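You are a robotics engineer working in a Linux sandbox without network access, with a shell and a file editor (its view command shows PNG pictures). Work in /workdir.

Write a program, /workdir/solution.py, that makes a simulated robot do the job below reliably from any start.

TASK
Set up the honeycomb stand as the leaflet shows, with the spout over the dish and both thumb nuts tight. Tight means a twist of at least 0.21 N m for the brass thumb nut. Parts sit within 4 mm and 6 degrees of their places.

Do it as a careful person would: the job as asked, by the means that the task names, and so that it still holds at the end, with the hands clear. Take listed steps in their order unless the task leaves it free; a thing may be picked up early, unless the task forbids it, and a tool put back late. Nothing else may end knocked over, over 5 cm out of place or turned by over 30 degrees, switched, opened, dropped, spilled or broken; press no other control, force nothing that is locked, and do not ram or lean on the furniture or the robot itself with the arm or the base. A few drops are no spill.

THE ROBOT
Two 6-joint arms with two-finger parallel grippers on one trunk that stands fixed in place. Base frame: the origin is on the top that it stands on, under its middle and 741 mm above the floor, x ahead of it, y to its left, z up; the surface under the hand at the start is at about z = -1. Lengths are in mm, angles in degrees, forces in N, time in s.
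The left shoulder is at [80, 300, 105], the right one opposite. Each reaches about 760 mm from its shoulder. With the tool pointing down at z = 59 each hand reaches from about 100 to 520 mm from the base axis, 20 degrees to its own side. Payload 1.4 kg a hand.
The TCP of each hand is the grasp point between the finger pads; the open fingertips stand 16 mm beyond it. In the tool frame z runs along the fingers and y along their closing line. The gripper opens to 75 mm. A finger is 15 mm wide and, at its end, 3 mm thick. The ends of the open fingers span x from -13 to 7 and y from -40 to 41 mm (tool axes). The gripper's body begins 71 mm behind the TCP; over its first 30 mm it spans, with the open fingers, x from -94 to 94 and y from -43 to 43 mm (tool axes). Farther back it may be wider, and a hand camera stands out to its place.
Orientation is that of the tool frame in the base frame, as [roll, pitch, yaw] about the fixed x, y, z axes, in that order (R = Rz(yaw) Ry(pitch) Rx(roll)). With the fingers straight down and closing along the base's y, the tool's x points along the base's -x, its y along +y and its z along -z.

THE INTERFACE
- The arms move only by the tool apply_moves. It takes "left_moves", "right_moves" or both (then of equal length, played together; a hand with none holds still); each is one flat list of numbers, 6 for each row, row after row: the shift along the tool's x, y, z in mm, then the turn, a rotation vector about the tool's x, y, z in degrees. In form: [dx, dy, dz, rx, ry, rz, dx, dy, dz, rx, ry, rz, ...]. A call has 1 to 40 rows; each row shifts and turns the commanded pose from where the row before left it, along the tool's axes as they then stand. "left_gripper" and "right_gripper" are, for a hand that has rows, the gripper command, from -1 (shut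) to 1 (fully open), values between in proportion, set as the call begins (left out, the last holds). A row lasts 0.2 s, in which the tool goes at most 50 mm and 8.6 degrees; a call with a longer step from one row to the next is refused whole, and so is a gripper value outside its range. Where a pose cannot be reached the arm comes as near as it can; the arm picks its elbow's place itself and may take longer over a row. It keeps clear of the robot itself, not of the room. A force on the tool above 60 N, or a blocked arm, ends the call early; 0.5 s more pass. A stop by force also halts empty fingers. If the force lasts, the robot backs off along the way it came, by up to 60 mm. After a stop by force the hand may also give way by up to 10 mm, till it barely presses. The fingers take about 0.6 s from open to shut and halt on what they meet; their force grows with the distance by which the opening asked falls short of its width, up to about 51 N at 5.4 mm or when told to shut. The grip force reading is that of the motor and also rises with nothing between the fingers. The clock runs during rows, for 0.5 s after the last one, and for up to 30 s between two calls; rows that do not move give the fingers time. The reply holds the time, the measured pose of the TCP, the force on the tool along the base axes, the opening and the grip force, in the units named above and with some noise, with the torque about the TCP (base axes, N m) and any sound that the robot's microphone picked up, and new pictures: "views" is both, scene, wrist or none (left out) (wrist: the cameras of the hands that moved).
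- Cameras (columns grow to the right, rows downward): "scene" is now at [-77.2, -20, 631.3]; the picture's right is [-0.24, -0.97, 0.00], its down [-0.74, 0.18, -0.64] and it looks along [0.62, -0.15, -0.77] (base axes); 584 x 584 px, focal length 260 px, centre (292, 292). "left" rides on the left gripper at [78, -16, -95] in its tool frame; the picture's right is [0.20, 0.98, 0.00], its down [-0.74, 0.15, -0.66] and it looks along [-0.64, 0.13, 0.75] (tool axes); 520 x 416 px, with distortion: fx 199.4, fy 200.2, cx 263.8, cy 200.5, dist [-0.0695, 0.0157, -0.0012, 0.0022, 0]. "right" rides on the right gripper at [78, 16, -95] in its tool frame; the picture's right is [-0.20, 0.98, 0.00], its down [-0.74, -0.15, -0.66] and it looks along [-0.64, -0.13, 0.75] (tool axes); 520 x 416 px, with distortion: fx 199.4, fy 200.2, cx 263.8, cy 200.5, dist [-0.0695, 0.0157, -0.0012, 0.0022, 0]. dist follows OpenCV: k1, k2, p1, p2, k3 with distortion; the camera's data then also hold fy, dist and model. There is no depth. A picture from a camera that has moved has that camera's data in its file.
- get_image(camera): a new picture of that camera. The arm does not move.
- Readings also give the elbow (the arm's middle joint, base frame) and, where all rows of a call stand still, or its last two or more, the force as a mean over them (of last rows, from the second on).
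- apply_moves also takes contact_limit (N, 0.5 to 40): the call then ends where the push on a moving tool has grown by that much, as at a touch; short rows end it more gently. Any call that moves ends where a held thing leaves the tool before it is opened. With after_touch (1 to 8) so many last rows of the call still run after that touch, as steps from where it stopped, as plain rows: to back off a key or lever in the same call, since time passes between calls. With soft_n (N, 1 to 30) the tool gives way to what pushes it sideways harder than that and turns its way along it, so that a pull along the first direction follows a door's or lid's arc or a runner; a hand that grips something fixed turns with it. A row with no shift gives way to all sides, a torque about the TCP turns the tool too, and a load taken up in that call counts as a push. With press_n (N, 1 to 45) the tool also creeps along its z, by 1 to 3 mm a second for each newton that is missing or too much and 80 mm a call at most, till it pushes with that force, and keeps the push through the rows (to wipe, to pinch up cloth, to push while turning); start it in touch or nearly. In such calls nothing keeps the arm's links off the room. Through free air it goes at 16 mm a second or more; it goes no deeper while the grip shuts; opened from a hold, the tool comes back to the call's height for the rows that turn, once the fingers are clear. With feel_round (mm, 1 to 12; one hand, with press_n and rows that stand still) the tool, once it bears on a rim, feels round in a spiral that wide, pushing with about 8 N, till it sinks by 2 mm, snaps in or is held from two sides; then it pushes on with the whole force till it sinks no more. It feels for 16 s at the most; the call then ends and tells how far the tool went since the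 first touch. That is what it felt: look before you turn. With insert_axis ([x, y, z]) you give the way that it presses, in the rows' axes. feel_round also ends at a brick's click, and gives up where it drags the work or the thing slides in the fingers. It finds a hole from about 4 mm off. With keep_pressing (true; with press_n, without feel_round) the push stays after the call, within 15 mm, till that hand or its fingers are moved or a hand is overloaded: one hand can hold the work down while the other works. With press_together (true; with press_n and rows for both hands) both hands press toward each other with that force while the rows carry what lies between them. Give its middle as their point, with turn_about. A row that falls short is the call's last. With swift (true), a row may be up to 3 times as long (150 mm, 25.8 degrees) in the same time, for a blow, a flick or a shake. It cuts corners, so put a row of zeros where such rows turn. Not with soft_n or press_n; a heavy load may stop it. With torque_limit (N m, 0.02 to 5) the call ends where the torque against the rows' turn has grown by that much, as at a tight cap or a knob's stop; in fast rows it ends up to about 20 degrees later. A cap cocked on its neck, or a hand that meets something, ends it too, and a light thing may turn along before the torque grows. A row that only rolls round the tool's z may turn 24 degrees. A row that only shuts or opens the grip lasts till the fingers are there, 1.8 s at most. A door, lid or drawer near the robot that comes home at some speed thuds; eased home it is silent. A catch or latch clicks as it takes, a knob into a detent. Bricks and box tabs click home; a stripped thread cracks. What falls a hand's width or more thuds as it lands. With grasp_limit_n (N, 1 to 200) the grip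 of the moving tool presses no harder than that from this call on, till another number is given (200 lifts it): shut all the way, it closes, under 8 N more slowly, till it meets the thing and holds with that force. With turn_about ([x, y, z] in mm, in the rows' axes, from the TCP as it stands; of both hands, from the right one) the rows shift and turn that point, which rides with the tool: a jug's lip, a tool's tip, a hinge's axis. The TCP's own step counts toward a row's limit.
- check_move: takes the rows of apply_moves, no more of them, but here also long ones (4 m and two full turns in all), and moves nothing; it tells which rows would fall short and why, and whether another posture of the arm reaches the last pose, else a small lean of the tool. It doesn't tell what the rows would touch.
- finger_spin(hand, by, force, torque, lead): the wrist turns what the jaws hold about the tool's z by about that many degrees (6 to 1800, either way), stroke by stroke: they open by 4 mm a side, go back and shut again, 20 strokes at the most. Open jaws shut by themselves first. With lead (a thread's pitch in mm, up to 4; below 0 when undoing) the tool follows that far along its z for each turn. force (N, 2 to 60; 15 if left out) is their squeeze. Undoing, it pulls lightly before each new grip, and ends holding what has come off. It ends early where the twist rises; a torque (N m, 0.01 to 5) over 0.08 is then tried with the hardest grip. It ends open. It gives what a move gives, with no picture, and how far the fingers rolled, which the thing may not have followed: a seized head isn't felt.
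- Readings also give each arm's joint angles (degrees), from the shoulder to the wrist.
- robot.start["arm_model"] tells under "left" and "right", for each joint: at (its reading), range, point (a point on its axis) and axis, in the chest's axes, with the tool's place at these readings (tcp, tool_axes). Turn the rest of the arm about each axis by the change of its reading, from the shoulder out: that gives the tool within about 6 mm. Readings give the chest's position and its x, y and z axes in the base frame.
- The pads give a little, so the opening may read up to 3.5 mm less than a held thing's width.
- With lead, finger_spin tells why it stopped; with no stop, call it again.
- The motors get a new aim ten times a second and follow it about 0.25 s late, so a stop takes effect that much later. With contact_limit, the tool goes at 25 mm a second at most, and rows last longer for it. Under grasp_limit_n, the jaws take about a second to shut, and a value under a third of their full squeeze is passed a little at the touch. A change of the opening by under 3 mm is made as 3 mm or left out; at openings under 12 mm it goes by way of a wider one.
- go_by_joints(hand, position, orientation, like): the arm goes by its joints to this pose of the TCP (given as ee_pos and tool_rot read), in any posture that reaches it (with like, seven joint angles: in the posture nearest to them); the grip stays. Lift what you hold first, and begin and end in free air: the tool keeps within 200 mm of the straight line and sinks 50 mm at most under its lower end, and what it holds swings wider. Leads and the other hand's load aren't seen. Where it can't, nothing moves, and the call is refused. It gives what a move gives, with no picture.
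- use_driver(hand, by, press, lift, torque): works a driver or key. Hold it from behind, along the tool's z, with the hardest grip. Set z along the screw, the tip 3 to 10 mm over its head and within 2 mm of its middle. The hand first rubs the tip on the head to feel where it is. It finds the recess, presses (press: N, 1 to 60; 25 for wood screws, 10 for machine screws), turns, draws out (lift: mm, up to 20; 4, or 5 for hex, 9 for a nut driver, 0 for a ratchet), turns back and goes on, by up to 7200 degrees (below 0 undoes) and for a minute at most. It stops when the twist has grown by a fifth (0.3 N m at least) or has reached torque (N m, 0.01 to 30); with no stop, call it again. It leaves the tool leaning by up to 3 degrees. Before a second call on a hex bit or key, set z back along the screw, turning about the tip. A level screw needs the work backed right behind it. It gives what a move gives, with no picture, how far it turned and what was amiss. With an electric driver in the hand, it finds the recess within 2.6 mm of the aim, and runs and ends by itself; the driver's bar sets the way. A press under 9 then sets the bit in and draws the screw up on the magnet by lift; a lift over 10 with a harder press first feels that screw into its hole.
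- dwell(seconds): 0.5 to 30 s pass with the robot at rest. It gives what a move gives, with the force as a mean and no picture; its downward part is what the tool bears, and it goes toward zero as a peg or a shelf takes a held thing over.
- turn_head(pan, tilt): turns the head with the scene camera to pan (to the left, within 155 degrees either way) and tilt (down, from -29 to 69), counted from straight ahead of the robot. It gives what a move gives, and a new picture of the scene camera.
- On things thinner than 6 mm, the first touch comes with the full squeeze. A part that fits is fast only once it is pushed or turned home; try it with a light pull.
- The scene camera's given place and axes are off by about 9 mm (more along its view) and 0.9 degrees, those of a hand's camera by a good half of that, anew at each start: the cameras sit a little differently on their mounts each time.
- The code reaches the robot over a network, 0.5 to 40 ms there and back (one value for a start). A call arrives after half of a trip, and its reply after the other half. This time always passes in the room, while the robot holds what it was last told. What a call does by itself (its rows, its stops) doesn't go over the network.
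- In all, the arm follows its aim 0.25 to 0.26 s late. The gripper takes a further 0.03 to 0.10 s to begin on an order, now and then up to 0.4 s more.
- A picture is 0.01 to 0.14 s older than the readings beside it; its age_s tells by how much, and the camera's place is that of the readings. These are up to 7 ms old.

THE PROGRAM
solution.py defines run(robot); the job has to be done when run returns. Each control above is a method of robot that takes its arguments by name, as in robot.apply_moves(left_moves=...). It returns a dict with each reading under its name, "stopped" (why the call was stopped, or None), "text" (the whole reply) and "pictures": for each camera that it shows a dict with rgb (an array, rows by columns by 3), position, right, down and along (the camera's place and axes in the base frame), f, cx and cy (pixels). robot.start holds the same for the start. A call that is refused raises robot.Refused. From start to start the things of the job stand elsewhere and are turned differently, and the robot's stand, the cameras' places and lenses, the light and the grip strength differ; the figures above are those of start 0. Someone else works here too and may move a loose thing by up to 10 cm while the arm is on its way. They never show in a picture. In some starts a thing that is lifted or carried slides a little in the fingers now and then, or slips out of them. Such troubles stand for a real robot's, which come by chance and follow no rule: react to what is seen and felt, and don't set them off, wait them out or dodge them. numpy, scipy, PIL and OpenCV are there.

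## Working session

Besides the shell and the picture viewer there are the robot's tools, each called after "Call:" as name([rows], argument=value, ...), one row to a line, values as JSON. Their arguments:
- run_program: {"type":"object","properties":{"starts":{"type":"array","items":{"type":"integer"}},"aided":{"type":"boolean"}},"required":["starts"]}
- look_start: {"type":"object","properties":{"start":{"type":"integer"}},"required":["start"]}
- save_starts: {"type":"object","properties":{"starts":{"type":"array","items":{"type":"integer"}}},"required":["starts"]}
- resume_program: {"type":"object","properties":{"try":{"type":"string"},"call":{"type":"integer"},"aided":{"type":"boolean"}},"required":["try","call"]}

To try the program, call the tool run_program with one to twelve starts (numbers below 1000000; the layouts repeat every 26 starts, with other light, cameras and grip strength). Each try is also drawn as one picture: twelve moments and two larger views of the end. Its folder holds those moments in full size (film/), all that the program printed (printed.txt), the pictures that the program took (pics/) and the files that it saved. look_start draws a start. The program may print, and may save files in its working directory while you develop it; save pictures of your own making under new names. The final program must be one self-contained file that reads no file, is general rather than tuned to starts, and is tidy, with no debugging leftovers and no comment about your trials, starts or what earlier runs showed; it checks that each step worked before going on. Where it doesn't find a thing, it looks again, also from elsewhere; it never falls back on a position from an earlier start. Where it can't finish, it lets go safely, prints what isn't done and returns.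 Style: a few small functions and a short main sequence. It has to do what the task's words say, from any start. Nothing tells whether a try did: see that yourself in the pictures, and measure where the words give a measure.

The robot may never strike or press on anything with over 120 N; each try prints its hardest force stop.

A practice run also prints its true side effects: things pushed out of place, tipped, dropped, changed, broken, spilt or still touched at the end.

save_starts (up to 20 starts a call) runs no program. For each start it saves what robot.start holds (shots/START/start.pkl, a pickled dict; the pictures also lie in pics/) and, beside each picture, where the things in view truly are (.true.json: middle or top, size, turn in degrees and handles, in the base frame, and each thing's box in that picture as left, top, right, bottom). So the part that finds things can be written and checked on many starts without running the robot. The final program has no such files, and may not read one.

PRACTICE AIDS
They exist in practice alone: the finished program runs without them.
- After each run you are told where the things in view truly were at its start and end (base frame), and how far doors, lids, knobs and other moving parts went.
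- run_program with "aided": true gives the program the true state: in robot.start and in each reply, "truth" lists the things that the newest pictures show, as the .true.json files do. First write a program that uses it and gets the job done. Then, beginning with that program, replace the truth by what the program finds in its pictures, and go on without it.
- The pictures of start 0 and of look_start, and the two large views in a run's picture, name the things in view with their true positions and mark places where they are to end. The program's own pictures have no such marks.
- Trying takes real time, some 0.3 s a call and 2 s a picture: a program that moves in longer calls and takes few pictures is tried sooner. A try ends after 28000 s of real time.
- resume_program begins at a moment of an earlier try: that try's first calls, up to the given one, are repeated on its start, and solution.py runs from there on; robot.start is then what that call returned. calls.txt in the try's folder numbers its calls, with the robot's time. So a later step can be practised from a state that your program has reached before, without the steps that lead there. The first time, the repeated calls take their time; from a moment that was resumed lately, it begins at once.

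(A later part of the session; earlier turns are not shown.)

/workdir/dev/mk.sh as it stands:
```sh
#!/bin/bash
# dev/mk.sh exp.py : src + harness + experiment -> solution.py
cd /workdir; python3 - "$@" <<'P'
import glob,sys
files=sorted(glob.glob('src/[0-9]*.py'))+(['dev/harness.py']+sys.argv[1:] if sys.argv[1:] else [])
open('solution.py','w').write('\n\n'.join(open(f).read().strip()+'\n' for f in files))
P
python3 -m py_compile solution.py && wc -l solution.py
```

```bash
cd /workdir && cat runs/050_start328/printed.txt | head -80; ls runs/050_start328 runs/050_start328/film; wc -l runs/050_start328/calls.txt
```

```text
gutter: the gutter is not where it was
thumb nut: the fingers did not get hold of it
thumb nut: the thumb nut is not where it was
thumb nut: the base is not where it was
thumb nut: out of reach
thumb nut: the base is not where it was
thumb nut: out of reach
thumb nut: the base is not where it was
thumb nut: the base is not where it was
thumb nut: the base is not where it was
thumb nut: the base is not where it was
thumb nut: the base is not where it was
thumb nut: the base is not where it was
thumb nut: the base is not where it was
thumb nut: the base is not where it was
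Not done (too many mishaps): thumb nut, thumb nut
runs/050_start328:
calls.txt
film
film.png
pics
printed.txt
solution.py

runs/050_start328/film:
00_0s.png
01_99s.png
02_481s.png
03_872s.png
04_1332s.png
05_2170s.png
06_2358s.png
07_2858s.png
08_3218s.png
09_3532s.png
10_4025s.png
11_4224s.png
1511 runs/050_start328/calls.txt
```

```bash
cd /workdir && cat src/70_assembly.py
```

```text
# ---------------------------------------------------------------- assembling

HOVER, SEAT, SOCKETS = 12, pose((-4, 0, 202)), pose([(110, 29, 9), (-110, 29, 9)], [180 * Z, 0 * Z])
CATCH, THREAD = 30, 2160  # a nut's turn till it has caught, and till it is down on the bar; the pitch is 1 mm
TIGHT, FIRM = 0.26, 0.42  # N m: the 0.21 asked plus the reading's noise, and the twist aimed at
PRESS = 6  # N, to hold the stand down


class Place:
    """Where a part belongs on another, how far it slides down to get there, and the spots that have to mate."""

    def __init__(self, shape, on, T, depth, marks, drops=(0,)):
        self.shape, self.on, self.T, self.depth, self.marks, self.drops = shape, on, T, depth, apply(T, marks), drops
        self.thing, self.tight = None, False

    def middle(self):
        return apply(self.on.pose() @ self.T, self.shape.centre)

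    def goals(self):
        """For each way the part can go in: its station, its final pose, and how far it has to slide by itself."""
        return {Station("goal", self.on.pose() @ self.T @ shifted(Z, drop) @ way, self.depth + HOVER - drop, drop / 3,
                        -CATCH * (self.shape is NUT)): (self.T @ way, drop) for way in self.shape.ways for drop in self.drops}


def around(r, z, *spots):
    return [(x + r * c, y + r * s, z) for x, y in spots or [(0, 0)] for c, s in circle(1)]


def leaflet(room):
    """The places of the parts, in the leaflet's order."""
    base, drops = room.all(BASE)[0], (0, 10, 20, 35, 50)
    return [Place(DISH, base, pose((0, -42, 27.5)), 7, around(32, 8)),
            *[Place(POST, base, T, 19, around(26, 22)) for T in SOCKETS],
            Place(GUTTER, base, pose((0, 8, 75)), 138, around(8, 128, (104, 21), (-104, 21)), drops),
            Place(FRAME, base, pose((0, 29, 97)), 116, around(8, 106, (104, 0), (-104, 0)), drops),
            Place(BAR, base, pose((0, 29, 199)), 19, around(5, 18, (114, 0), (-114, 0)), (0, 5, 12)),
            *[Place(NUT, post, SEAT @ shifted(Z, THREAD / 360), 1, around(5, 1) + around(16, 24)) for post in room.all(POST)]]


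class Fitting:
    """A held part over its place, watched by both hands."""

    def __init__(self, room, place):
        goals = place.goals()
        self.home, self.drop = goals[bring(room, place.thing, list(goals))]
        self.room, self.place, self.thing, self.arm, self.aside = room, place, place.thing, place.thing.on, (0, 0)

    def tool(self, height, turn=0):
        return self.place.on.pose() @ pose((*self.aside, height)) @ self.home @ turned(Z, turn) @ inv(self.thing.local())

    def miss(self):
        """How far the mating spots of the part are from where they end."""
        spots = self.place.marks - self.place.depth * Z
        return apply(inv(self.place.on.pose()) @ self.thing.pose() @ inv(self.home), spots) - spots

    def height(self):
        return self.miss()[:, 2].mean()

    def measure(self, anew):
        """Finds how the part lies in the fingers and where the stand is; anew, the other hand picks new viewpoints."""
        room, arm, place = self.room, self.arm, self.place
        views = room.look(arm) if anew else room.look(*room.arms)
        avoid = sweep(arm, [self.tool(height, turn) for height in np.arange(0, place.depth, 35)
                            for turn in {0, -CATCH * (place.shape is NUT)}])
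        whole, marks = apply(self.thing.pose(), place.shape.points), apply(place.on.pose(), place.marks)
        for points in (whole, marks, marks) * anew:
            views += watch(arm.other, points, views, avoid)
        base, *parts = room.stand()
        room.confirm(views, lying(base, 3, 1), *parts)
        room.confirm(views, self.thing, base, *parts)

    def settle(self, height):
        """Brings the part to rest over its place, and tells whether it got there. If not, it may have slid far in the fingers."""
        for _ in range(6):
            self.arm.anchor()
            self.arm.glide(self.tool(height), 3)
            astray = norm((self.miss() - (*self.aside, height)) * (1, 1, 0.25)).max()
            if astray < 0.9:
                break
        self.thing.error.spread[:] = in_hand(self.thing.shape, 4 if astray < 3.5 else 12)
        return astray < 3.5

    def wiggle(self):
        """Presses on the part, harder each time, and turns it to and fro. Tells whether it sank."""
        height, angle = self.height(), 250 / norm(np.ptp(self.place.marks, axis=0))
        for effort in (0.6, 1):
            turns = effort * angle * np.array([0, 0.6, 0, -0.6, 0, 1, 0, -1, 0])
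            self.arm.play(self.arm.solve(self.tool(height - 5 * effort, turns)), push=3 * effort)
            if self.height() < height - 2.5:
                return True
        return False

    def slide_in(self, attempt):
        """Lowers the part till it is held up. Tells whether it is then seen to be far enough in."""
        depth, aim, wiggles = self.place.depth, np.inf, 2
        if not self.settle(depth + 4):
            return False
        while aim > self.drop - 4:
            aim = max(self.height() - 11, self.drop - 4)
            self.arm.glide(self.tool(aim), 3.5)
            if self.height() < max(aim, self.drop) + 4:
                self.arm.anchor(0.4)
            elif wiggles and self.wiggle():
                wiggles -= 1
            else:
                break
        enough = min(self.drop + min(depth / 2, 12 + 8 * attempt), depth - 2.5)
        if self.height() < enough:
            self.measure(False)
        return self.height() < enough + 1

    def catch_thread(self):
        """Presses the nut on the stud and turns it. Tells whether it then withstands a light pull."""
        arm = self.arm
        if not self.settle(3.5):
            return False
        for turn in (0, -CATCH):
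            arm.glide(self.tool(-1, turn), 2, push=2.5)
        low = self.height()
        arm.glide(self.tool(10, -CATCH), 2)
        return self.height() < max(low + 4, 7)

    def insert(self, attempt):
        """Tells whether the part went in, and else draws it out. One that is stuck after a mishap stays, or the stand would come along."""
        arm, depth, screwed = self.arm, self.place.depth, self.place.shape is NUT
        try:
            if self.catch_thread() if screwed else self.slide_in(attempt):
                return True
            arm.glide(self.tool(depth + HOVER), 5)
            return False
        except Trouble:
            with contextlib.suppress(Trouble):
                arm.glide(self.tool(depth + HOVER), 5)
            if arm.opening < EMPTY or self.height() > (7 if screwed else depth - 2):
                raise
            return True

    def join(self):
        """Tries to get the part in, each time a little farther from where the hole is seen, and lets go of it."""
        arm, place, pinch = self.arm, self.place, inv(self.thing.local())[:3, 3]
        travel(arm, arm.solve(self.tool(place.depth + HOVER)))
        for attempt in range(9):
            self.measure(attempt % 3 == 0)
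            if norm(apply(self.thing.local(), pinch)) > 15:
                raise Trouble("it slid in the fingers")
            self.aside = apply(turned(Z, 137.5 * attempt), X * attempt ** 0.5)[:2]
            if self.insert(attempt):
                release(arm)
                self.thing.put(self.home, place.on, (0.3, 0.25) if place.shape in (POST, NUT) else (1, 0.6))
                return back_off(arm)
        raise Trouble("it does not go in")


def nut_grip(nut, lean, turns):
    """Tool poses that pinch a nut with the very fingertips, clear of the bar."""
    slant = pose(4 * np.sin(np.radians(lean)) * X, (180 - lean) * Y)
    return pose(nut.middle() + 3 * Z) @ turned(Z, turns) @ slant @ pose((-1.5, 0, -11.5))


def longest_stroke(room, nut):
    """The arm, its lean, and the first and last bearing of the longest turn that it can give the nut."""
    turns, strokes = np.arange(720, 0, -2.5), []
    for arm, lean in itertools.product(room.arms, range(-60, 76, 5)):
        q = arm.solve(shifted(Z, -3) @ nut_grip(nut, lean, turns))
        centres, radii = arm.spheres(q, 46)
        spare = arm_gaps(centres, radii, room.placed(nut), [arm.other.body(arm.other.berth)])
        free = (arm.leeway(q) > 2.5) & (spare > 0.06 * norm(centres - nut.middle())[:, :-1]).all(1)
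        stretch = turns[max(np.split(np.arange(len(turns)), np.flatnonzero(~free)), key=len)[1:]]
        if len(stretch) > 6:
            half = min(np.ptp(stretch), 125) / 2
            strokes.append((half - abs(lean) / 100, arm, lean, stretch.mean() + half, stretch.mean() - half))
    if not strokes:
        raise Trouble("no hand can turn it")
    return best_of(strokes)


def fingerholds(arm, nut, avoid):
    """Tool poses that set the fingertips on the base, clear of all else and of the given spheres. The best come first."""
    room, base, n = arm.room, arm.room.all(BASE)[0], 12000
    spots = apply(base.pose(), RNG.uniform((-138, -67, 28), (138, 67, 28), (n, 3)))
    tools = pose(spots, RNG.uniform(-1, 1, (n, 3)) * (50, 50, 0)) @ turned(Z, RNG.uniform(0, 360, n)) @ pose(16 * Z, 180 * X)
    tools, spare = tools[arm.leeway(arm.solve(tools)) > 5], 25
    for height, opening in ((0, 12), (LIFT, arm.opening)):
        q = arm.solve(shifted(Z, height) @ tools)
        gap = arm_gaps(*arm.spheres(q, opening), room.placed(None if height else base), [np.vstack(avoid) + (0, 0, 0, 20)])
        spare = np.minimum(spare, gap.min(1) * (arm.leeway(q, opening) > 4))
    merit = spare + norm(tools[:, :2, 3] - nut.middle()[:2]) / 12 - 10 * tools[:, 2, 2]
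    return tools[[k for k in np.argsort(-merit) if spare[k] > 10]]


def steady(arm, nut, avoid):
    """Sets the fingertips on the base, to keep the stand from turning along with the nut. Gives the posture, if there is one."""
    for T in fingerholds(arm, nut, avoid)[:2]:
        with contextlib.suppress(NoWay):
            travel(arm, arm.solve(shifted(Z, LIFT) @ T), 12)
            arm.glide(T, 5)
            arm.play([arm.goal] * 3, push=PRESS)
            if abs(arm.pose()[2, 3] - T[2, 3]) > 10:
                raise Trouble("the hand does not rest on the base")
            return [arm.goal]
    return []


def spin(arm, path, force):
    """Grips the nut and turns it. Tells whether it got stiff."""
    grip(arm, 28, force)
    try:
        arm.play(path, torque_limit=(TIGHT + FIRM) / 2)
    except Trouble as stop:
        if "torque" not in str(stop):
            raise
        return True
    return False


def cinch(arm, path, easing):
    """Grips the nut and turns it in small steps, reading the twist at rest against that of the open hand. Tells whether it
    got tight. Each step under load eases the twist that is wanted, since the stand may be turning along."""
    def step(q):
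        arm.play([q] * 3)
        return arm.torque[2]

    friction, twists, wanted = np.median([step(q) for q in path[1:4]]), [0] * 4, FIRM
    grip(arm, 28)
    for q in path[4:]:
        twists.append(step(q) - friction)
        borne = np.median(twists[-5:])
        wanted -= easing * (borne > TIGHT)
        if borne > max(wanted, TIGHT):
            print(f"thumb nut: tight at {borne:.2f} N m")
            return True
    return False


def tighten(room, place):
    """Screws the nut down stroke by stroke. Once it gets stiff or ought to be down, it is cinched and its twist is measured."""
    nut = place.thing
    arm, lean, first, last = longest_stroke(room, nut)

    def arc(a, b, step, lift=0):
        return arm.solve(shifted(Z, lift) @ nut_grip(nut, lean, np.linspace(a, b, int(abs(b - a) / step) + 2)))

    park(arm.other)
    travel(arm, arm.solve(nut_grip(nut, lean, (first + last) / 2) @ shifted(Z, -20)), 46)
    hold = steady(arm.other, nut, [arm.body(q, 46) for q in (arm.goal, *arc(first, last, 15))])
    views, bearing, down = room.look(arm), first, False
    arm.play(arc((first + last) / 2, first, 5, 6))
    room.confirm(views + room.look(arm), nut, *[thing for thing in room.stand() if thing is not nut])
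    for _ in range(int(1.5 * THREAD / (first - last)) + 4):
        if hold:
            arm.other.play(hold, push=PRESS)
        arm.trim = -arm.slack.value
        arm.play(arc(bearing, first, 7.8, 3))
        arm.anchor()
        arm.play(arc(first, first, 1))
        left, begun = 360 * (nut.local() - SEAT)[2, 3], arm.pose()
        if down:
            place.tight, down = cinch(arm, arc(first, max(last, first - 85), 2), 0.005 if hold else 0.015), False
        else:
            step, force = (3, 200) if left < first - last + 400 else (7.8, 20)
            down = spin(arm, arc(first, last, step), force) or left < 1
        turn = twist(arm.pose() @ inv(begun))[5]
        arm.send([arm.aim], 46)
        bearing = first + turn
        nut.put(SEAT if place.tight else shifted(Z, max(turn, -left) / 360) @ nut.local(), nut.on)
        if place.tight:
            return leave_stand(arm, hold)
    raise Trouble("it does not get tight")


def leave_stand(arm, steadied):
    """Takes the hands off the stand. Unless it was steadied, it is found anew, as it may have turned along with the nut."""
    room = arm.room
    back_off(arm)
    if steadied:
        arm.other.glide(shifted(Z, LIFT) @ arm.other.pose(), 5)
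    else:
        withdraw(room)
        room.survey(room.look_round(), [room.all(BASE)])


def inspect(room, place):
    """Checks that a part sits in its place, from more sides if in doubt. The gutter may droop till the frame is on it."""
    thing, views = place.thing, room.look(*room.arms)
    home, spread = thing.local(), thing.error.spread
    for arm in (None, *room.arms):
        if arm:
            views += watch(arm, apply(thing.pose(), thing.shape.points), views[2:])
        quality = room.refit(views, thing.doubt(2, 2, 4, 2, 2, 2), *[t for t in room.stand() if t is not thing])
        seen, shift = thing.pose(), thing.middle() - apply(place.on.pose() @ home, thing.shape.centre)
        tilt = norm(thing.error.value[3:5 + bool(thing.shape.period)])
        thing.put(home, place.on, spread)
        if quality > 0.65 and norm(shift) < 4.5 and tilt < (8 if thing.shape is GUTTER else 5):
            return
    if thing.shape is not NUT:
        thing.put(seen)
    thing.missing = quality <= 0.55
    raise Trouble("it does not sit right")


def find_groove(room, post):
    """Looks at a post's top from close by, to tell which side its groove is on. Gives how clearly a stud shows, and the pose."""
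    views = []
    for arm in sorted(2 * room.arms, key=lambda a: abs(norm(a.seat[:3, 3] - post.middle()) - 380)):
        if len(views) < 2 + fallen(post):
            park(arm.other)
            views += watch(arm, apply(post.pose(), POST_TOP.edges[:, :3]), views)
    room.confirm(views, lying(post, 3, 3))
    ways = post.pose() @ turned(Z, (0, 180))
    post.put(max(ways, key=lambda T: fit(views, [Thing(POST_TOP, T)], room.things, rounds=[0])[0]))
    stud = Thing(STUD, post.pose())
    strengths = edge_terms(views, [stud], room.things, [stud.error], 0)[2][:, 0]
    return strengths.sum() / (len(strengths) + 5), post.pose()


def fallen(thing):
    return thing.pose()[2, 2] < 0.7


def find_top(room, post):
    """Of a fallen post, either end may be the top."""
    first = find_groove(room, post)
    if fallen(post):
        post.put(post.pose() @ pose(192 * Z, 180 * X))
        post.put(*best_of([first, find_groove(room, post)]))


def make_way(room, thing):
    """If the posts will bar the way to a part once they stand, moves it to where both hands can get at it."""
    later, base = copy.copy(room), room.all(BASE)[0]
    later.things = [t for t in room.things if t.shape is not POST] + [Thing(POST, base.pose() @ T) for T in SOCKETS]
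    cost, start = Plan(later, thing, [], []).exact, Station("start", thing.pose(), LIFT)
    if thing.on or cost(start).min() > Plan(room, thing, [], []).exact(start).min() + 8:
        later.things += room.all(POST)
        spots = [Station("table", T, LIFT) for T in free_spots(later, thing)]
        for spot in spots:
            spot.cost = np.minimum(cost(spot).min(1), 20).sum()
        put_down(thing, bring(room, thing, spots).T)


def install(room, place):
    """Gets a part to sit in its place."""
    if not place.thing or place.thing.on is not place.on:
        free = [thing for thing in room.all(place.shape) if thing not in room.stand()]
        place.thing = min(free, key=lambda thing: (not thing.on, norm(thing.middle() - place.middle())))
        if place.shape is POST and not place.thing.on:
            find_top(room, place.thing)
        Fitting(room, place).join()
    if place.shape is NUT and not place.tight:
        tighten(room, place)
    inspect(room, place)


def run(robot):
    room, left = Room(robot), None
    try:
        room.explore()
        for thing in room.all(GUTTER, FRAME, BAR, NUT):
            with contextlib.suppress(Trouble):
                persist(room, make_way, thing)
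        left = leaflet(room)
        while left:
            persist(room, install, left[0])
            left.pop(0)
    except Trouble as trouble:
        print(f"Not done ({trouble}):", ", ".join(place.shape.name for place in left) if left else "all of it")
    withdraw(room, margin=10)
```

```bash
cd /workdir && cat src/60_handling.py
```

```text
# ---------------------------------------------------------------- handling

def in_hand(shape, slide=4):
    """How far off a held part may be: it may slide and swivel between the pads, but hardly tip, least of all a post."""
    return (slide, 0.5, slide, 0.45, 4, 0.4) if shape is POST else (slide, 0.8, slide, 1.2, 4, 1.8)


def travel(arm, goal, opening=None):
    """Moves the arm through free air, and sets the fingers on the way."""
    ways = [route(arm, goal, max(opening or 0, arm.opening)) for _ in range(3 if arm.load else 1)]
    way = min(ways, key=lambda w: norm(np.diff(w, axis=0) * LEVERS).sum())
    path = np.vstack([ramp(a, b, 28 if arm.load else 40) for a, b in zip(way, way[1:])])
    path += np.outer(np.linspace(1, 0, len(path)), arm.trim)
    arm.trim, arm.slack = np.zeros(6), Unknown(*2.5 * SLACK)
    if opening:
        arm.play(path[:len(path) // 2 + 1])
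        path = path[len(path) // 2:]
    arm.play(path, opening)
    if arm.load:
        arm.weigh()


def park(arm):
    if not np.allclose(arm.goal, arm.berth):
        travel(arm, arm.berth)


def watch(arm, points, views=(), avoid=()):
    """Takes a picture of the points from close by, and from another side than the given views."""
    room, target, q = arm.room, points.mean(0), RNG.uniform(*RANGE.T, (80000, 6))
    C = np.vstack([arm.frames(part)[:, 6] @ MOUNT[arm.hand] for part in np.split(q, 20)])
    ahead, away, far = C[:, :3, 2], unit(C[:, :3, 3] - target), norm(C[:, :3, 3] - target)
    merit = (arm.leeway(q) > 4) * (norm(ahead + away) < 0.55) * (far > 110 + 0.6 * norm(points - target).max())
    merit = merit * np.clip(0.4 + 2 * away[:, 2], 0, 1) / (far + 0.04 * norm((q - arm.goal) * LEVERS))
    for view in views:
        merit *= 0.15 + norm(np.cross(away, unit(view.chain()[0][:3, 3] - target)))
    best = np.argsort(-merit)[:np.count_nonzero(merit)]
    if len(best):
        others = [arm.other.body(load=arm.other.load), *avoid]
        best = best[arm_gaps(*arm.spheres(q[best], arm.opening), room.placed(), others).min(1) > 28][:50]
    solids, spheres = [(t.pose(), t.shape) for t in room.things], np.c_[arm.other.spheres(arm.other.goal, arm.other.opening)]
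    for k in best:
        sight = points - C[k, :3, 3]
        reach = free_length(C[k, :3, 3], unit(sight), solids, np.vstack([spheres, np.c_[arm.spheres(q[k], arm.opening)] + (0, 0, 0, 4)]))
        merit[k] *= np.mean((reach > norm(sight) - 1) & (unit(sight) @ ahead[k] > 0.7))
    for k in best[np.argsort(-merit[best])[:3]]:
        with contextlib.suppress(NoWay):
            travel(arm, q[k])
            return room.look(arm)
    return []


def grip(arm, width, force=200, spare=4):
    arm.send([arm.aim], 0, grasp_limit_n=force)
    if arm.opening > width + 0.5:
        arm.send([arm.aim] * 2)
    if not max(width - 6, EMPTY) < arm.opening < width + spare:
        raise Trouble("the fingers did not get hold of it")


def release(arm, by=14):
    """Takes the strain out of the arm where it stands, and opens the fingers."""
    with contextlib.suppress(Trouble):
        arm.send(np.linspace(arm.aim, arm.read, 3)[1:])
    arm.goal, arm.trim = arm.stance.joints(), -arm.slack.value
    if arm.load:
        arm.load.put(arm.load.pose())
    arm.send([arm.aim], arm.opening + by)


def back_off(arm):
    path = arm.solve(arm.pose() @ shifted(Z, np.linspace(0, -BACK * 2 / 3, 6)))
    arm.play(path[np.minimum.accumulate(arm.leeway(path)) > min(arm.leeway(path[0]), 0) - 3])


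def sweep(arm, tools):
    """The room that an arm and its load will need at some tool poses."""
    return [arm.body(q, 75, arm.load) for q in arm.solve(np.array(tools))]


def take(arm, thing, G, width, skew=np.eye(4)):
    """Takes a thing from where it lies or from the other hand. Met askew, it squares up as it is lifted."""
    room, giver, opening = arm.room, thing.on, min(width + 24, 75)
    backs = arm.solve(thing.pose() @ G @ skew @ shifted(Z, np.linspace(-BACK, -BACK / 2, 6)))
    travel(arm, backs[np.minimum(arm.leeway(backs, opening), 2).argmax()], opening)
    room.confirm(room.look(*room.arms) if giver else room.look(arm), thing if giver else lying(thing, 3, 3))
    for back in (22, 8, 0):
        arm.anchor()
        arm.glide(thing.pose() @ G @ skew @ shifted(Z, -back))
    thing.missing = not giver
    grip(arm, width, spare=4 + abs(twist(skew)[3]))
    thing.put(inv(G), arm, in_hand(thing.shape))
    thing.missing = False
    held = shifted(Z, 0 if giver else headroom(room, thing)) @ arm.pose()
    arm.glide(held, 6)
    if giver:
        release(giver)
        back_off(giver)
    arm.weigh()
    arm.glide(held, 6)
    with contextlib.suppress(Trouble):
        room.confirm(room.look(arm), thing)


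def put_down(thing, T):
    arm, room = thing.on, thing.on.room
    tools = shifted(Z, (LIFT, 0)) @ T @ inv(thing.local())
    travel(arm, arm.solve(tools[0]))
    views = room.look(arm)
    room.refit(views + watch(arm.other, apply(thing.pose(), thing.shape.points), views, sweep(arm, tools)), thing)
    for height in (15, 5, -4):
        arm.anchor()
        arm.glide(shifted(Z, height) @ T @ inv(thing.local()), 4)
    release(arm)
    thing.put(thing.shape.settled(T))
    back_off(arm)
    room.confirm(room.look(*room.arms), lying(thing, 4, 4))


def plan(room, thing, goals, between):
    """A chain of grasps to one of the goals. Failing that, it tries more waystations, a farther berth, and a skewed grasp."""
    for parking, skews in ((room.parking, SQUARE), (room.parking, SQUARE), (FAR_BACK, SQUARE), (FAR_BACK, SKEWED)):
        room.parking = parking
        with contextlib.suppress(NoWay):
            return Plan(room, thing, goals, between).chain(skews)
        between += waystations(room, thing) + waystations(room, thing)
    raise NoWay("no way to grasp it and bring it there")


def bring(room, thing, goals):
    """Gets the thing into a hand that can take it to one of the goals, and gives that goal."""
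    if not goals:
        raise NoWay("no room to put it down")
    between = waystations(room, thing)
    for _ in range(8):
        (start, arm, G, width), (station, taker, H, breadth), *_ = plan(room, thing, goals, between)
        park(arm.other)
        if thing.on is not arm:
            thing.put(start.T)
            take(arm, thing, G, width, start.skew)
        elif station in goals:
            return station
        elif station.kind == "table":
            put_down(thing, station.T)
        else:
            travel(arm, arm.solve(station.T @ G))
            take(taker, thing, H, breadth)
    raise Trouble("it does not come to lie right in the fingers")


def withdraw(room, keep=False, margin=35):
    """Lets go of what is not carried, puts down what is unless it is to be kept, and parks the free arms."""
    for arm in room.arms:
        if arm.load and arm.opening < EMPTY:
            arm.load.missing = True
            arm.load.put(NOWHERE)
    for arm in sorted(room.arms, key=lambda a: a.load is not None):
        thing = arm.load
        if thing and keep and not any(other.missing for other in room.things):
            continue
        with contextlib.suppress(Trouble):
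            if thing:
                spots = [Station("table", shifted(Z, drop) @ T, LIFT, drop / 2)
                         for T, drop in zip(free_spots(room, thing, margin), 15 * (0, 0, 8, 20))]
                put_down(thing, bring(room, thing, spots).T)
            elif arm_gaps(*arm.spheres(arm.goal[None], 75), room.placed(), [arm.other.body(load=arm.other.load)]).min() < 15:
                release(arm)
                back_off(arm)
        for _ in range(3):
            with contextlib.suppress(Trouble):
                park(arm)


def persist(room, step, part):
    """Carries out a step, starting afresh after each mishap."""
    room.parking = PARKED
    for attempt in range(14):
        try:
            room.find_missing()
            return step(room, part)
        except Trouble as trouble:
            print(f"{part.shape.name}: {trouble}")
            room.busy.mishaps.append(room.busy.goal)
            withdraw(room, keep=attempt % 2 == 0)
    raise Trouble("too many mishaps")
```

```bash
cd /workdir && cat src/45_room.py src/30_arms.py
```

```text
# ---------------------------------------------------------------- the room

SURVEY = np.array([(0, -10, -15, 80, 0, 0), (-5, 5, -30, 75, -30, -105), (-25, -10, -5, 65, 65, -100),
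                   (-45, -5, -15, 75, -25, -105), (-65, -10, -25, 85, 5, -80), (-70, -20, 0, 80, 25, 105),
                   (-30, -15, -13, 85, -10, 10), (65, -15, -15, 75, 0, 105), (70, 15, -30, 75, -70, -105),
                   (65, -5, -15, 80, -35, -90), (25, -10, -5, 85, -40, -90)], float)
GROUPS = (LEAFLET, BASE, FRAME), (BLOCK, BAR, GUTTER), (DISH, NUT, NUT), (POST, POST)


class Room:
    """The robot and what it knows of its surroundings."""

    def __init__(self, robot):
        self.robot, self.head, self.parking, self.busy = robot, Unknown(7, 0.6), PARKED, None
        self.arms = [Arm(self, hand) for hand in SIDE]
        self.things = [Thing(PLATE, arm.seat) for arm in self.arms]

    def call(self, control, **arguments):
        try:
            reply = getattr(self.robot, control)(**arguments)
        except self.robot.Refused as refusal:
            raise Trouble(str(refusal)) from None
        for arm in self.arms:
            arm.note(reply)
        return reply

    def all(self, *shapes):
        return [thing for thing in self.things if thing.shape in shapes]

    def stand(self):
        """The base and the parts that are on it."""
        return self.all(BASE) + [thing for thing in self.things if isinstance(thing.on, Thing)]

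    def placed(self, without=None):
        """What the arms must keep out of."""
        behind = [(max(t.pose() @ LEAFLET.ways, key=lambda T: norm(apply(T, UNSEEN.centre))), UNSEEN) for t in self.all(LEAFLET)]
        return behind + [(t.pose(), t.shape) for t in self.things if t is not without and t.on not in self.arms]

    def look(self, *arms):
        reply = self.call("apply_moves", views="wrist", **{arm.hand + "_moves": [0] * 6 for arm in arms})
        return [View(reply["pictures"][arm.hand], self.arms, arm) for arm in arms]

    def glance(self, pan, tilt):
        reply = self.call("turn_head", pan=pan, tilt=tilt)
        return [View(reply["pictures"]["scene"], self.arms, mount=self.head)]

    def refit(self, views, thing, *others):
        """Corrects the things' poses and the arms' readings. Gives how well the first thing fits, with what it bears."""
        loose = thing.error.spread >= 2
        thing.error.mean = loose * thing.error.value
        if loose.any() and len(views) > 1:
            hop(views, thing, self.things, slacks(views))
        fits, counts = fit(views, [thing, *others], self.things, slacks(views))
        counts[1:] *= np.array([other.on is thing for other in others], bool)
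        return np.average(fits, weights=counts) if counts.sum() > 15 else 1

    def confirm(self, views, thing, *others):
        """Like refit, but insists that the thing is there."""
        free = [t.error for t in (thing, *others)] + slacks(views)
        before = [u.value for u in free]
        if self.refit(views, thing, *others) < 0.55:
            restore(free, before)
            thing.missing = thing.on not in self.arms
            raise Trouble(f"the {thing.shape.name} is not where it was")

    def rise(self):
        """Lifts both hands straight up from where they start, leaning them no more than needed."""
        for arm in self.arms:
            F = frames(arm.hand, arm.aim)
            leaning = F[6] @ turned(F[1, :3, 1] @ F[6, :3, :3], -np.arange(60))
            q = angles(arm.hand, shifted(Z, np.linspace(0, 330 - F[6, 2, 3], 16))[:, None] @ leaning)
            arm.play(q[np.arange(16), (leeway(q) > 0).argmax(1)])
            arm.play(ramp(arm.goal, SURVEY[-1] * MIRROR[arm.hand]))

    def look_round(self, share=0):
        """Pictures the table from all sides and high above. With a share, the hands stop that much short of each spot."""
        views, spots = self.glance(0, 58), np.vstack([SURVEY[0], SURVEY[1:] - share * np.diff(SURVEY, axis=0)])
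        for arm in self.arms:
            for q in [] if arm.load else spots * MIRROR[arm.hand]:
                arm.slack = Unknown(*SLACK)
                arm.play(ramp(arm.goal, q), 75)
                views += self.look(arm)
            views += self.glance(25 * SIDE[arm.hand], 50)
        return views

    def survey(self, views, groups, unknowns=()):
        """Looks for each group of things in turn, and calibrates the unknowns on all that is found. The base is checked each time."""
        pairs, free = landmarks(views), [*unknowns, *slacks(views)]
        for tolerance in (20, 12, 8, 5, 3, 2, 1.4, 1, 1, 0.8):
            advance(free, np.linalg.solve(*landmark_terms(pairs, free, tolerance)))
        known = [thing for thing in self.things if thing not in sum(groups, [])]
        for group in groups:
            for thing in group:
                search(thing, views, [t for t in known if not (t.on and thing.shape is BASE)])
                known.append(thing)
                if thing.shape is FRAME and not self.all(CRADLE):
                    known.append(Thing(CRADLE, shifted(Z, -6) @ thing.pose()))
            loose = [lying(t, 5, 3 if t.shape is POST else 1) for t in known if not t.on and t.shape not in (PLATE, LEAFLET)]
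            fits = fit(views, loose, known, free, lambda more: landmark_terms(pairs, more, 0.8), (0.16, 0.16, 0, 0))[0]
        for thing in dict.fromkeys(sum(groups, self.all(BASE))):
            quality = dict(zip(loose, fits)).get(thing, 1)
            thing.missing = (askew(views, thing, known, quality) if thing.missing and quality < 0.7 else quality) < 0.5
        self.things = known
        for arm in self.arms:
            arm.goal = arm.stance.joints()

    def explore(self):
        """Calibrates arms and cameras, and finds everything on the table."""
        self.rise()
        groups = [[Thing(shape) for shape in group] for group in GROUPS]
        self.survey(self.look_round(), groups, [u for arm in self.arms for u in (arm.foot, arm.offsets, arm.mount)] + [self.head])

    def find_missing(self):
        """Looks round for what is missing, and again from elsewhere. A doubtful match is left to the closer look before the grasp."""
        views = []
        for share in (0, 0.35, 0.7):
            missing = [thing for thing in self.things if thing.missing]
            if any(thing.on for thing in missing):
                missing = list(dict.fromkeys(self.all(BASE) + missing))
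            if missing:
                views += self.look_round(share)
                self.survey(views, [missing])
        for thing in self.things:
            thing.missing = False
# ---------------------------------------------------------------- the arms

MOUNT = {"left": euler((76.7, -15.6, -95), (-41.05, 0, 78.3)), "right": euler((76.7, 15.6, -95), (-41.05, 0, 101.7))}
MIRROR = {"left": 1, "right": np.array([-1, 1, 1, 1, -1, -1])}
PARKED, FAR_BACK = np.array([(65, 12, -42, 80, 0, 0), (130, 45, -64, 60, 0, 0)], float)
LEVERS = np.array([8, 8, 7, 4.5, 3.5, 2.5])  # about how many mm the hand moves per degree of each joint
STIFFNESS = np.radians([80, 80, 80, 10, 10, 10]) * 1000  # N mm per degree
GRAIN = np.repeat((0.1, 0.01), 3)  # the robot rounds its rows to this
EMPTY = 0.8  # a narrower grip holds nothing
PLAY, SLACK = np.array([0.11, 0, 0, 0, 0, 0]), np.array([0.1, 0.06, 0.06, 0.1, 0.12, 0.15])


class Stance:
    """An arm's readings while it rests, and how far off they are in postures like this one."""

    def __init__(self, arm, q):
        self.arm, self.q, self.slack = arm, q, arm.slack

    def joints(self):
        q = self.q + self.arm.offsets.value + self.slack.value
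        return q + sag(q)


class Arm:
    """One arm with its calibration. Joint angles are true ones, unless they are called read or aimed."""

    def __init__(self, room, hand):
        self.room, self.hand, self.seat = room, hand, pose((60, 300 * SIDE[hand], 0))
        self.foot, self.offsets = Unknown(10, 1.2), Unknown(0.1, 0.7, 0.7, 2.5, 2.5, 2.5)
        self.mount, self.slack = Unknown(3, 3, 5, 0.4, 0.4, 0.4), Unknown(*SLACK)
        self.aim = self.goal = self.reading(room.robot.start)
        self.command = frames(hand, self.aim)[6]
        self.stance, self.trim, self.mishaps = Stance(self, self.aim), np.zeros(6), []
        self.note(room.robot.start)

    @property
    def other(self):
        return next(arm for arm in self.room.arms if arm is not self)

    @property
    def berth(self):
        return self.room.parking * MIRROR[self.hand]

    @property
    def load(self):
        return next((thing for thing in self.room.things if thing.on is self), None)

    def reading(self, reply):
        return angles(self.hand, euler(reply[self.hand + "_ee_pos"], reply[self.hand + "_tool_rot"]))

    def note(self, reply):
        self.read, self.opening = self.reading(reply), reply[self.hand + "_gripper_width"]
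        self.torque = reply[self.hand + "_wrist_torque"]
        self.stance = Stance(self, np.clip(self.stance.q, self.read - PLAY, self.read + PLAY))

    def stand(self):
        return self.seat @ self.foot.pose() @ inv(self.seat)

    def frames(self, q):
        return self.stand() @ frames(self.hand, q)

    def solve(self, T):
        return angles(self.hand, inv(self.stand()) @ T)

    def leeway(self, q, opening=None):
        """Postures in which something went wrong count as close to a limit. Given an opening, the robot's guard is one too."""
        read = q - self.offsets.value
        limits = [leeway(read)] + [1.2 + norm((q - bad) * LEVERS) / 25 for bad in self.mishaps]
        return np.min(limits if opening is None else limits + [1 + guard(self.hand, read, opening) / 3], 0)

    def worry(self, q):
        """What speaks against a posture: the limits and the mishaps that are near it."""
        return 3 * np.exp(-np.abs(self.leeway(q)) / 5) + sum(3 * np.exp(-norm((q - bad) * LEVERS) / 80) for bad in self.mishaps)

    def pose(self):
        return self.frames(self.stance.joints())[6]

    def chain(self, view):
        """The tool's pose when the view was taken, and how each unknown moves it."""
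        stance = view.stances[self]
        F = self.frames(stance.joints())
        moves = joint_screws(F)
        return F[6], {self.foot: screws(self.seat @ self.foot.pose()), self.offsets: moves, stance.slack: moves}

    def spheres(self, q, opening, load=None):
        """Centres and radii: the load, the hand, then the links from the wrist back to the shoulder."""
        F = self.frames(q)
        bodies = [(6, apply(load.local(), load.shape.points), np.full(len(load.shape.points), 2))] if load else []
        bodies += [(6, *hand_spheres(self.hand, opening))] + [(k, LIMBS[k][:, :3], LIMBS[k][:, 3]) for k in (3, 2, 1, 0)]
        return (np.concatenate([apply(F[..., k, :, :], centres) for k, centres, _ in bodies], -2),
                np.concatenate([radii for _, _, radii in bodies]))

    def body(self, q=None, opening=None, load=None):
        """The spheres that the other arm must keep out of."""
        centres, radii = self.spheres(self.stance.joints() if q is None else q, opening or self.opening, load)
        return np.c_[centres, radii + 8]

    def strain(self, q):
        """How far the springy joints must be aimed beyond q to bear one newton, at the load or else at the fingertips."""
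        F, load = self.frames(q), self.load
        point = apply(F[6], apply(load.local(), load.shape.centre) if load else 16 * Z)
        return np.degrees(np.r_[Z, np.cross(point, Z)] @ joint_screws(F)) / STIFFNESS

    def weigh(self):
        """Judges the load's weight from how far the joints give."""
        usual, strain = self.load.shape.weight, self.strain(self.goal)
        extra = strain @ (self.aim - self.read - usual * strain) / (strain @ strain + 3 / usual ** 2)
        self.load.weight = usual + np.clip(extra, -0.4 * usual, 0.4 * usual)

    def send(self, aims, opening=None, **options):
        """Aims at one set of joint angles per row."""
        self.room.busy = self
        if opening is not None:
            options[self.hand + "_gripper"] = float(np.clip(opening / 37.5 - 1, -1, 1))
        aims = np.vstack([self.aim, np.clip(aims, *(RANGE + (0.7, -0.7)).T)])
        sizes = [norm(step.reshape(2, 3)) / (47, 8.1) for step in steps(self.hand, aims)]
        aims = np.vstack([np.linspace(a, b, int(size.max()) + 2)[1:] for a, b, size in zip(aims, aims[1:], sizes)])
        for part in np.array_split(aims, (len(aims) + 39) // 40):
            rows, command = [], self.command
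            for T in frames(self.hand, part)[:, 6]:
                rows += ((twist(inv(command) @ T) / GRAIN).round() * GRAIN).tolist()
                command = command @ pose(rows[-6:-3], rows[-3:])
            reply = self.room.call("apply_moves", **{self.hand + "_moves": rows}, **options)
            self.aim, self.command = part[-1], command
            if reply["stopped"] or "out of reach" in reply["text"]:
                for arm in sorted((self.other, self), key=lambda a: a.load is not None):
                    arm.halt(reply)
                raise Trouble(reply["stopped"] or "out of reach")

    def halt(self, reply):
        """Aims the arm at where it stood, as the aims are not known after a call that ended early."""
        self.aim = self.reading(reply)
        self.command, self.goal, self.trim = frames(self.hand, self.aim)[6], self.stance.joints(), np.zeros(6)
        with contextlib.suppress(Trouble):
            self.room.call("go_by_joints", hand=self.hand, position=reply[self.hand + "_ee_pos"],
                           orientation=reply[self.hand + "_tool_rot"], like=reply[self.hand + "_joint angles"])

    def play(self, path, opening=None, push=0, **options):
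        """Moves through joint angles, bearing the load's weight less a push."""
        path, load = np.array(path), self.load
        aims = path - sag(path) - self.offsets.value + self.trim
        if load or push:
            aims += [((load.weight if load else 0) - push) * self.strain(q) for q in path]
        self.goal = path[-1]
        self.send(aims, opening, **options)
        if load and self.opening < EMPTY:
            raise Trouble("it slipped out of the fingers")

    def anchor(self, share=0.7):
        """From now on, makes up for how far the arm has come to rest from its goal."""
        miss = np.clip(self.trim + share * (self.goal - self.stance.joints()), -2.5, 2.5) - self.trim
        self.trim, self.goal = self.trim + miss, self.goal - miss

    def glide(self, T, mm=8, **options):
        """Moves the tool in a straight line, as far as it gets."""
        path = self.solve(line(self.frames(self.goal)[6], T, mm))
        within = np.minimum.accumulate(self.leeway(path)) > -4
        self.play(path[within] if within.any() else [self.goal], **options)
        if not within.all():
            raise Trouble("out of reach")


def steps(hand, q):
    """The rows that lead through joint angles."""
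    T = frames(hand, q)[:, 6]
    return np.array([twist(step) for step in inv(T[:-1]) @ T[1:]])


def ramp(a, b, mm=40):
    """Joint angles that ease from a to b."""
    size = norm(steps("left", np.linspace(a, b, 9)).reshape(-1, 2, 3)).max(0) / (mm, mm / 5.5)
    return a + np.outer(0.5 - 0.5 * np.cos(np.linspace(0, np.pi, int(12.5 * size.max()) + 3)[1:]), b - a)
```

View /workdir/runs/050_start328/film.png

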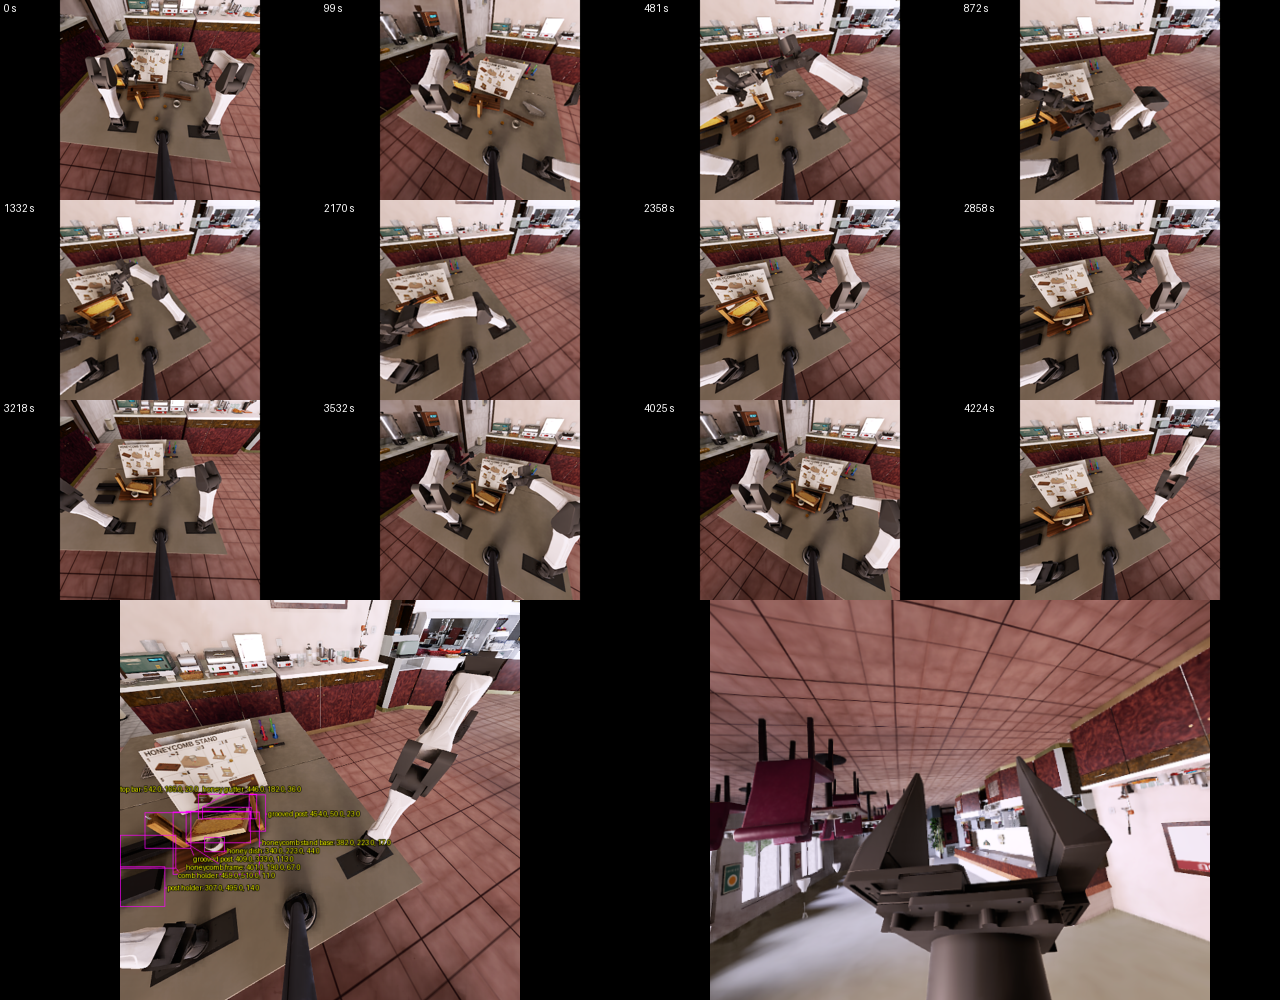

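```bash
cd /workdir && head -5 runs/050_start328/calls.txt | cut -c1-250; grep -n -i -E "stop|thud|slip|left the" runs/050_start328/calls.txt | cut -c1-200 | head -30; ls runs/050_start328/pics | wc -l; ls runs/050_start328/pics | tail -5; cat dev/res.sh; cat tmp/full.py
```

```text
1 3.9 s apply_moves
2 10.0 s apply_moves
3 13.7 s apply_moves
4 19.9 s apply_moves
5 20.9 s turn_head
1012
996_left.png
998_left.json
998_left.png
999_scene.json
999_scene.png
#!/bin/bash
# dev/res.sh RUN call steps | dev/res.sh (no resume)
cd /workdir; if [ -z "$1" ]; then R="None,9"; else R="('$1',$2),${3:-9}"; fi
sed -i "s|^RESUME,STEPS=.*|RESUME,STEPS=$R|" tmp/full.py; dev/mk.sh tmp/full.py
_run=run
def brief(a): return '['+' '.join(f'{v:.1f}' for v in np.ravel(a))+']'
def tru(sh): return ' '.join(f'{brief(t[1])}y{t[3]:.0f}t{t[4]}' for t in truth({'comb frame':'frame'}.get(sh.name,sh.name)) if abs(t[1][0])<150 and abs(t[1][1])<90)
def wrap(owner,name,after):
    old=owner[name] if isinstance(owner,dict) else getattr(owner,name)
    def f(*a,**k):
        r=old(*a,**k); after(r,*a); return r
    owner.__setitem__(name,f) if isinstance(owner,dict) else setattr(owner,name,f)
def instrument():
    G=globals(); G['print']=lambda *a:log('PRINT',*a)
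    def dump(r,s,views,*things):
        k=0
        while os.path.exists(f'fit_{SPY.n}_{k}.pkl'): k+=1
        pickle.dump((s,views,things,SPY.truth,r),open(f'fit_{SPY.n}_{k}.pkl','wb'))
    Q=[]; wrap(Room,'refit',lambda r,*a:Q.append(r))
    oc=Room.confirm
    def confirm(s,views,*things):
        T=things[0].local()
        try: oc(s,views,*things)
        finally: dump(0,s,views,*things); log(' conf',things[0].shape.name,len(views),brief(Q[-1:]),brief(apply(things[0].local(),things[0].shape.centre)-apply(T,things[0].shape.centre)),f'{norm(twist(inv(T)@things[0].local())[3:]):.1f}')
    Room.confirm=confirm
    oi=inspect
    def ins(room,place):
        orf=Room.refit
        def rf(s,views,*things,**k):
            r=orf(s,views,*things,**k); dump(r,s,views,*things); log(' insp',len(views),f'{r:.1f}',brief(things[0].error.value),tru(place.shape)); return r
        Room.refit=rf
        try: oi(room,place)
        finally: Room.refit=orf
    G['inspect']=ins
    wrap(G,'take',lambda r,arm,t,g,w,k=np.eye(4):log(" took",brief(twist(k)[[1,3]])*int(norm(twist(k))>0),arm.hand,arm.opening,brief(twist(inv(t.local()))[:3])))
    wrap(G,'fit',lambda r,v,t,*a:log(' top',len(v),brief(r)) if t[0].shape is POST_TOP else 0)
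    wrap(G,'put_down',lambda r,t,T:log(' put down'))
    wrap(Fitting,'settle',lambda r,s,h:log(' settled',brief(s.miss().mean(0)),tru(s.thing.shape)))
    for n in ('slide_in','catch_thread'): wrap(Fitting,n,lambda r,s,*a:log(' IN' if r else ' notin',brief(s.miss().mean(0)),tru(s.thing.shape),f'drop{s.drop}'*bool(s.drop)))
    wrap(Fitting,'wiggle',lambda r,s:log(' wiggle',r,brief(s.miss().mean(0)),tru(s.thing.shape)))
    wrap(G,'longest_stroke',lambda r,*a:log(' stroke',r[0].hand,r[1],r[2]-r[3]))
    wrap(G,'search',lambda r,t,*a:log(' found',t.shape.name,brief(t.middle()),f'up{t.pose()[2,2]:.0f}') if SPY.n>70 else 0)
    wrap(G,'steady',lambda r,arm,*a:log(' steady',bool(r),arm.hand,arm.opening,brief(apply(inv(arm.room.all(BASE)[0].pose()),arm.pose()[:3,3])),SPY.last[arm.hand+'_force']))
    ocn=cinch
    def cn(arm,path,hold):
        op=Arm.play; L=[]; b=arm.pose()
        def pl(s,p,*a,**k):
            op(s,p,*a,**k,**({'views':'wrist'} if len(L)%2==0 else {})); r=SPY.last; h=arm.hand
            n=[t for t in SPY.truth if 'nut' in t['name'] and norm(np.array(t['centre'])-r[h+'_ee_pos'])<45]
            L.append((twist(s.pose()@inv(b))[5],s.torque[2],n[0]['yaw'] if n and len(L)%2==0 else np.nan,*r[h+'_force'],r[h+'_grip_force']))
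        Arm.play=pl
        try: r=ocn(arm,path,hold)
        finally: Arm.play=op
        np.save(f'cinch_{SPY.n}.npy',np.array(L)); log('CINCH',len(L),f'{r:.2f}'); return r
    G['cinch']=cn
    osv=Room.survey
    def sv(s,views,*a): pickle.dump((s,views,a),open(f'survey_{SPY.n}.pkl','wb')); osv(s,views,*a)
    Room.survey=sv
    wrap(G,'leaflet',lambda r,room:G.update(LEFT=r))
    oin=install
    def inst(room,place): save(room,place.shape.name,left=LEFT); oin(room,place)
    G['install']=inst
def finish(room):
    seen={}
    if SPY.truth:
        b=room.all(BASE)[0].middle(); room.glance(float(np.degrees(np.arctan2(b[1],b[0]+80))),50)
        log('FINAL',' | '.join(sh.name[-4:]+' '+tru(sh) for sh in (DISH,POST,GUTTER,FRAME,BAR,NUT)))
Place.tight=False
def run(robot):
    instrument(); rooms=[]
    try:
        if RESUME:
            d=resume(robot,*RESUME); room=d['room']; globals()['LEFT']=left=d['left']; rooms.append(room)
            for _ in range(min(STEPS,len(left))): persist(room,install,left[0]); left.pop(0)
            withdraw(room)
        else:
            wrap(Room,'explore',lambda r,s:rooms.append(s)); _run(Spy(robot))
        finish(rooms[0])
    except Exception: log(traceback.format_exc())
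NOHELP=0
RESUME,STEPS=None,9
if NOHELP: fingerholds=lambda *a:[]
```

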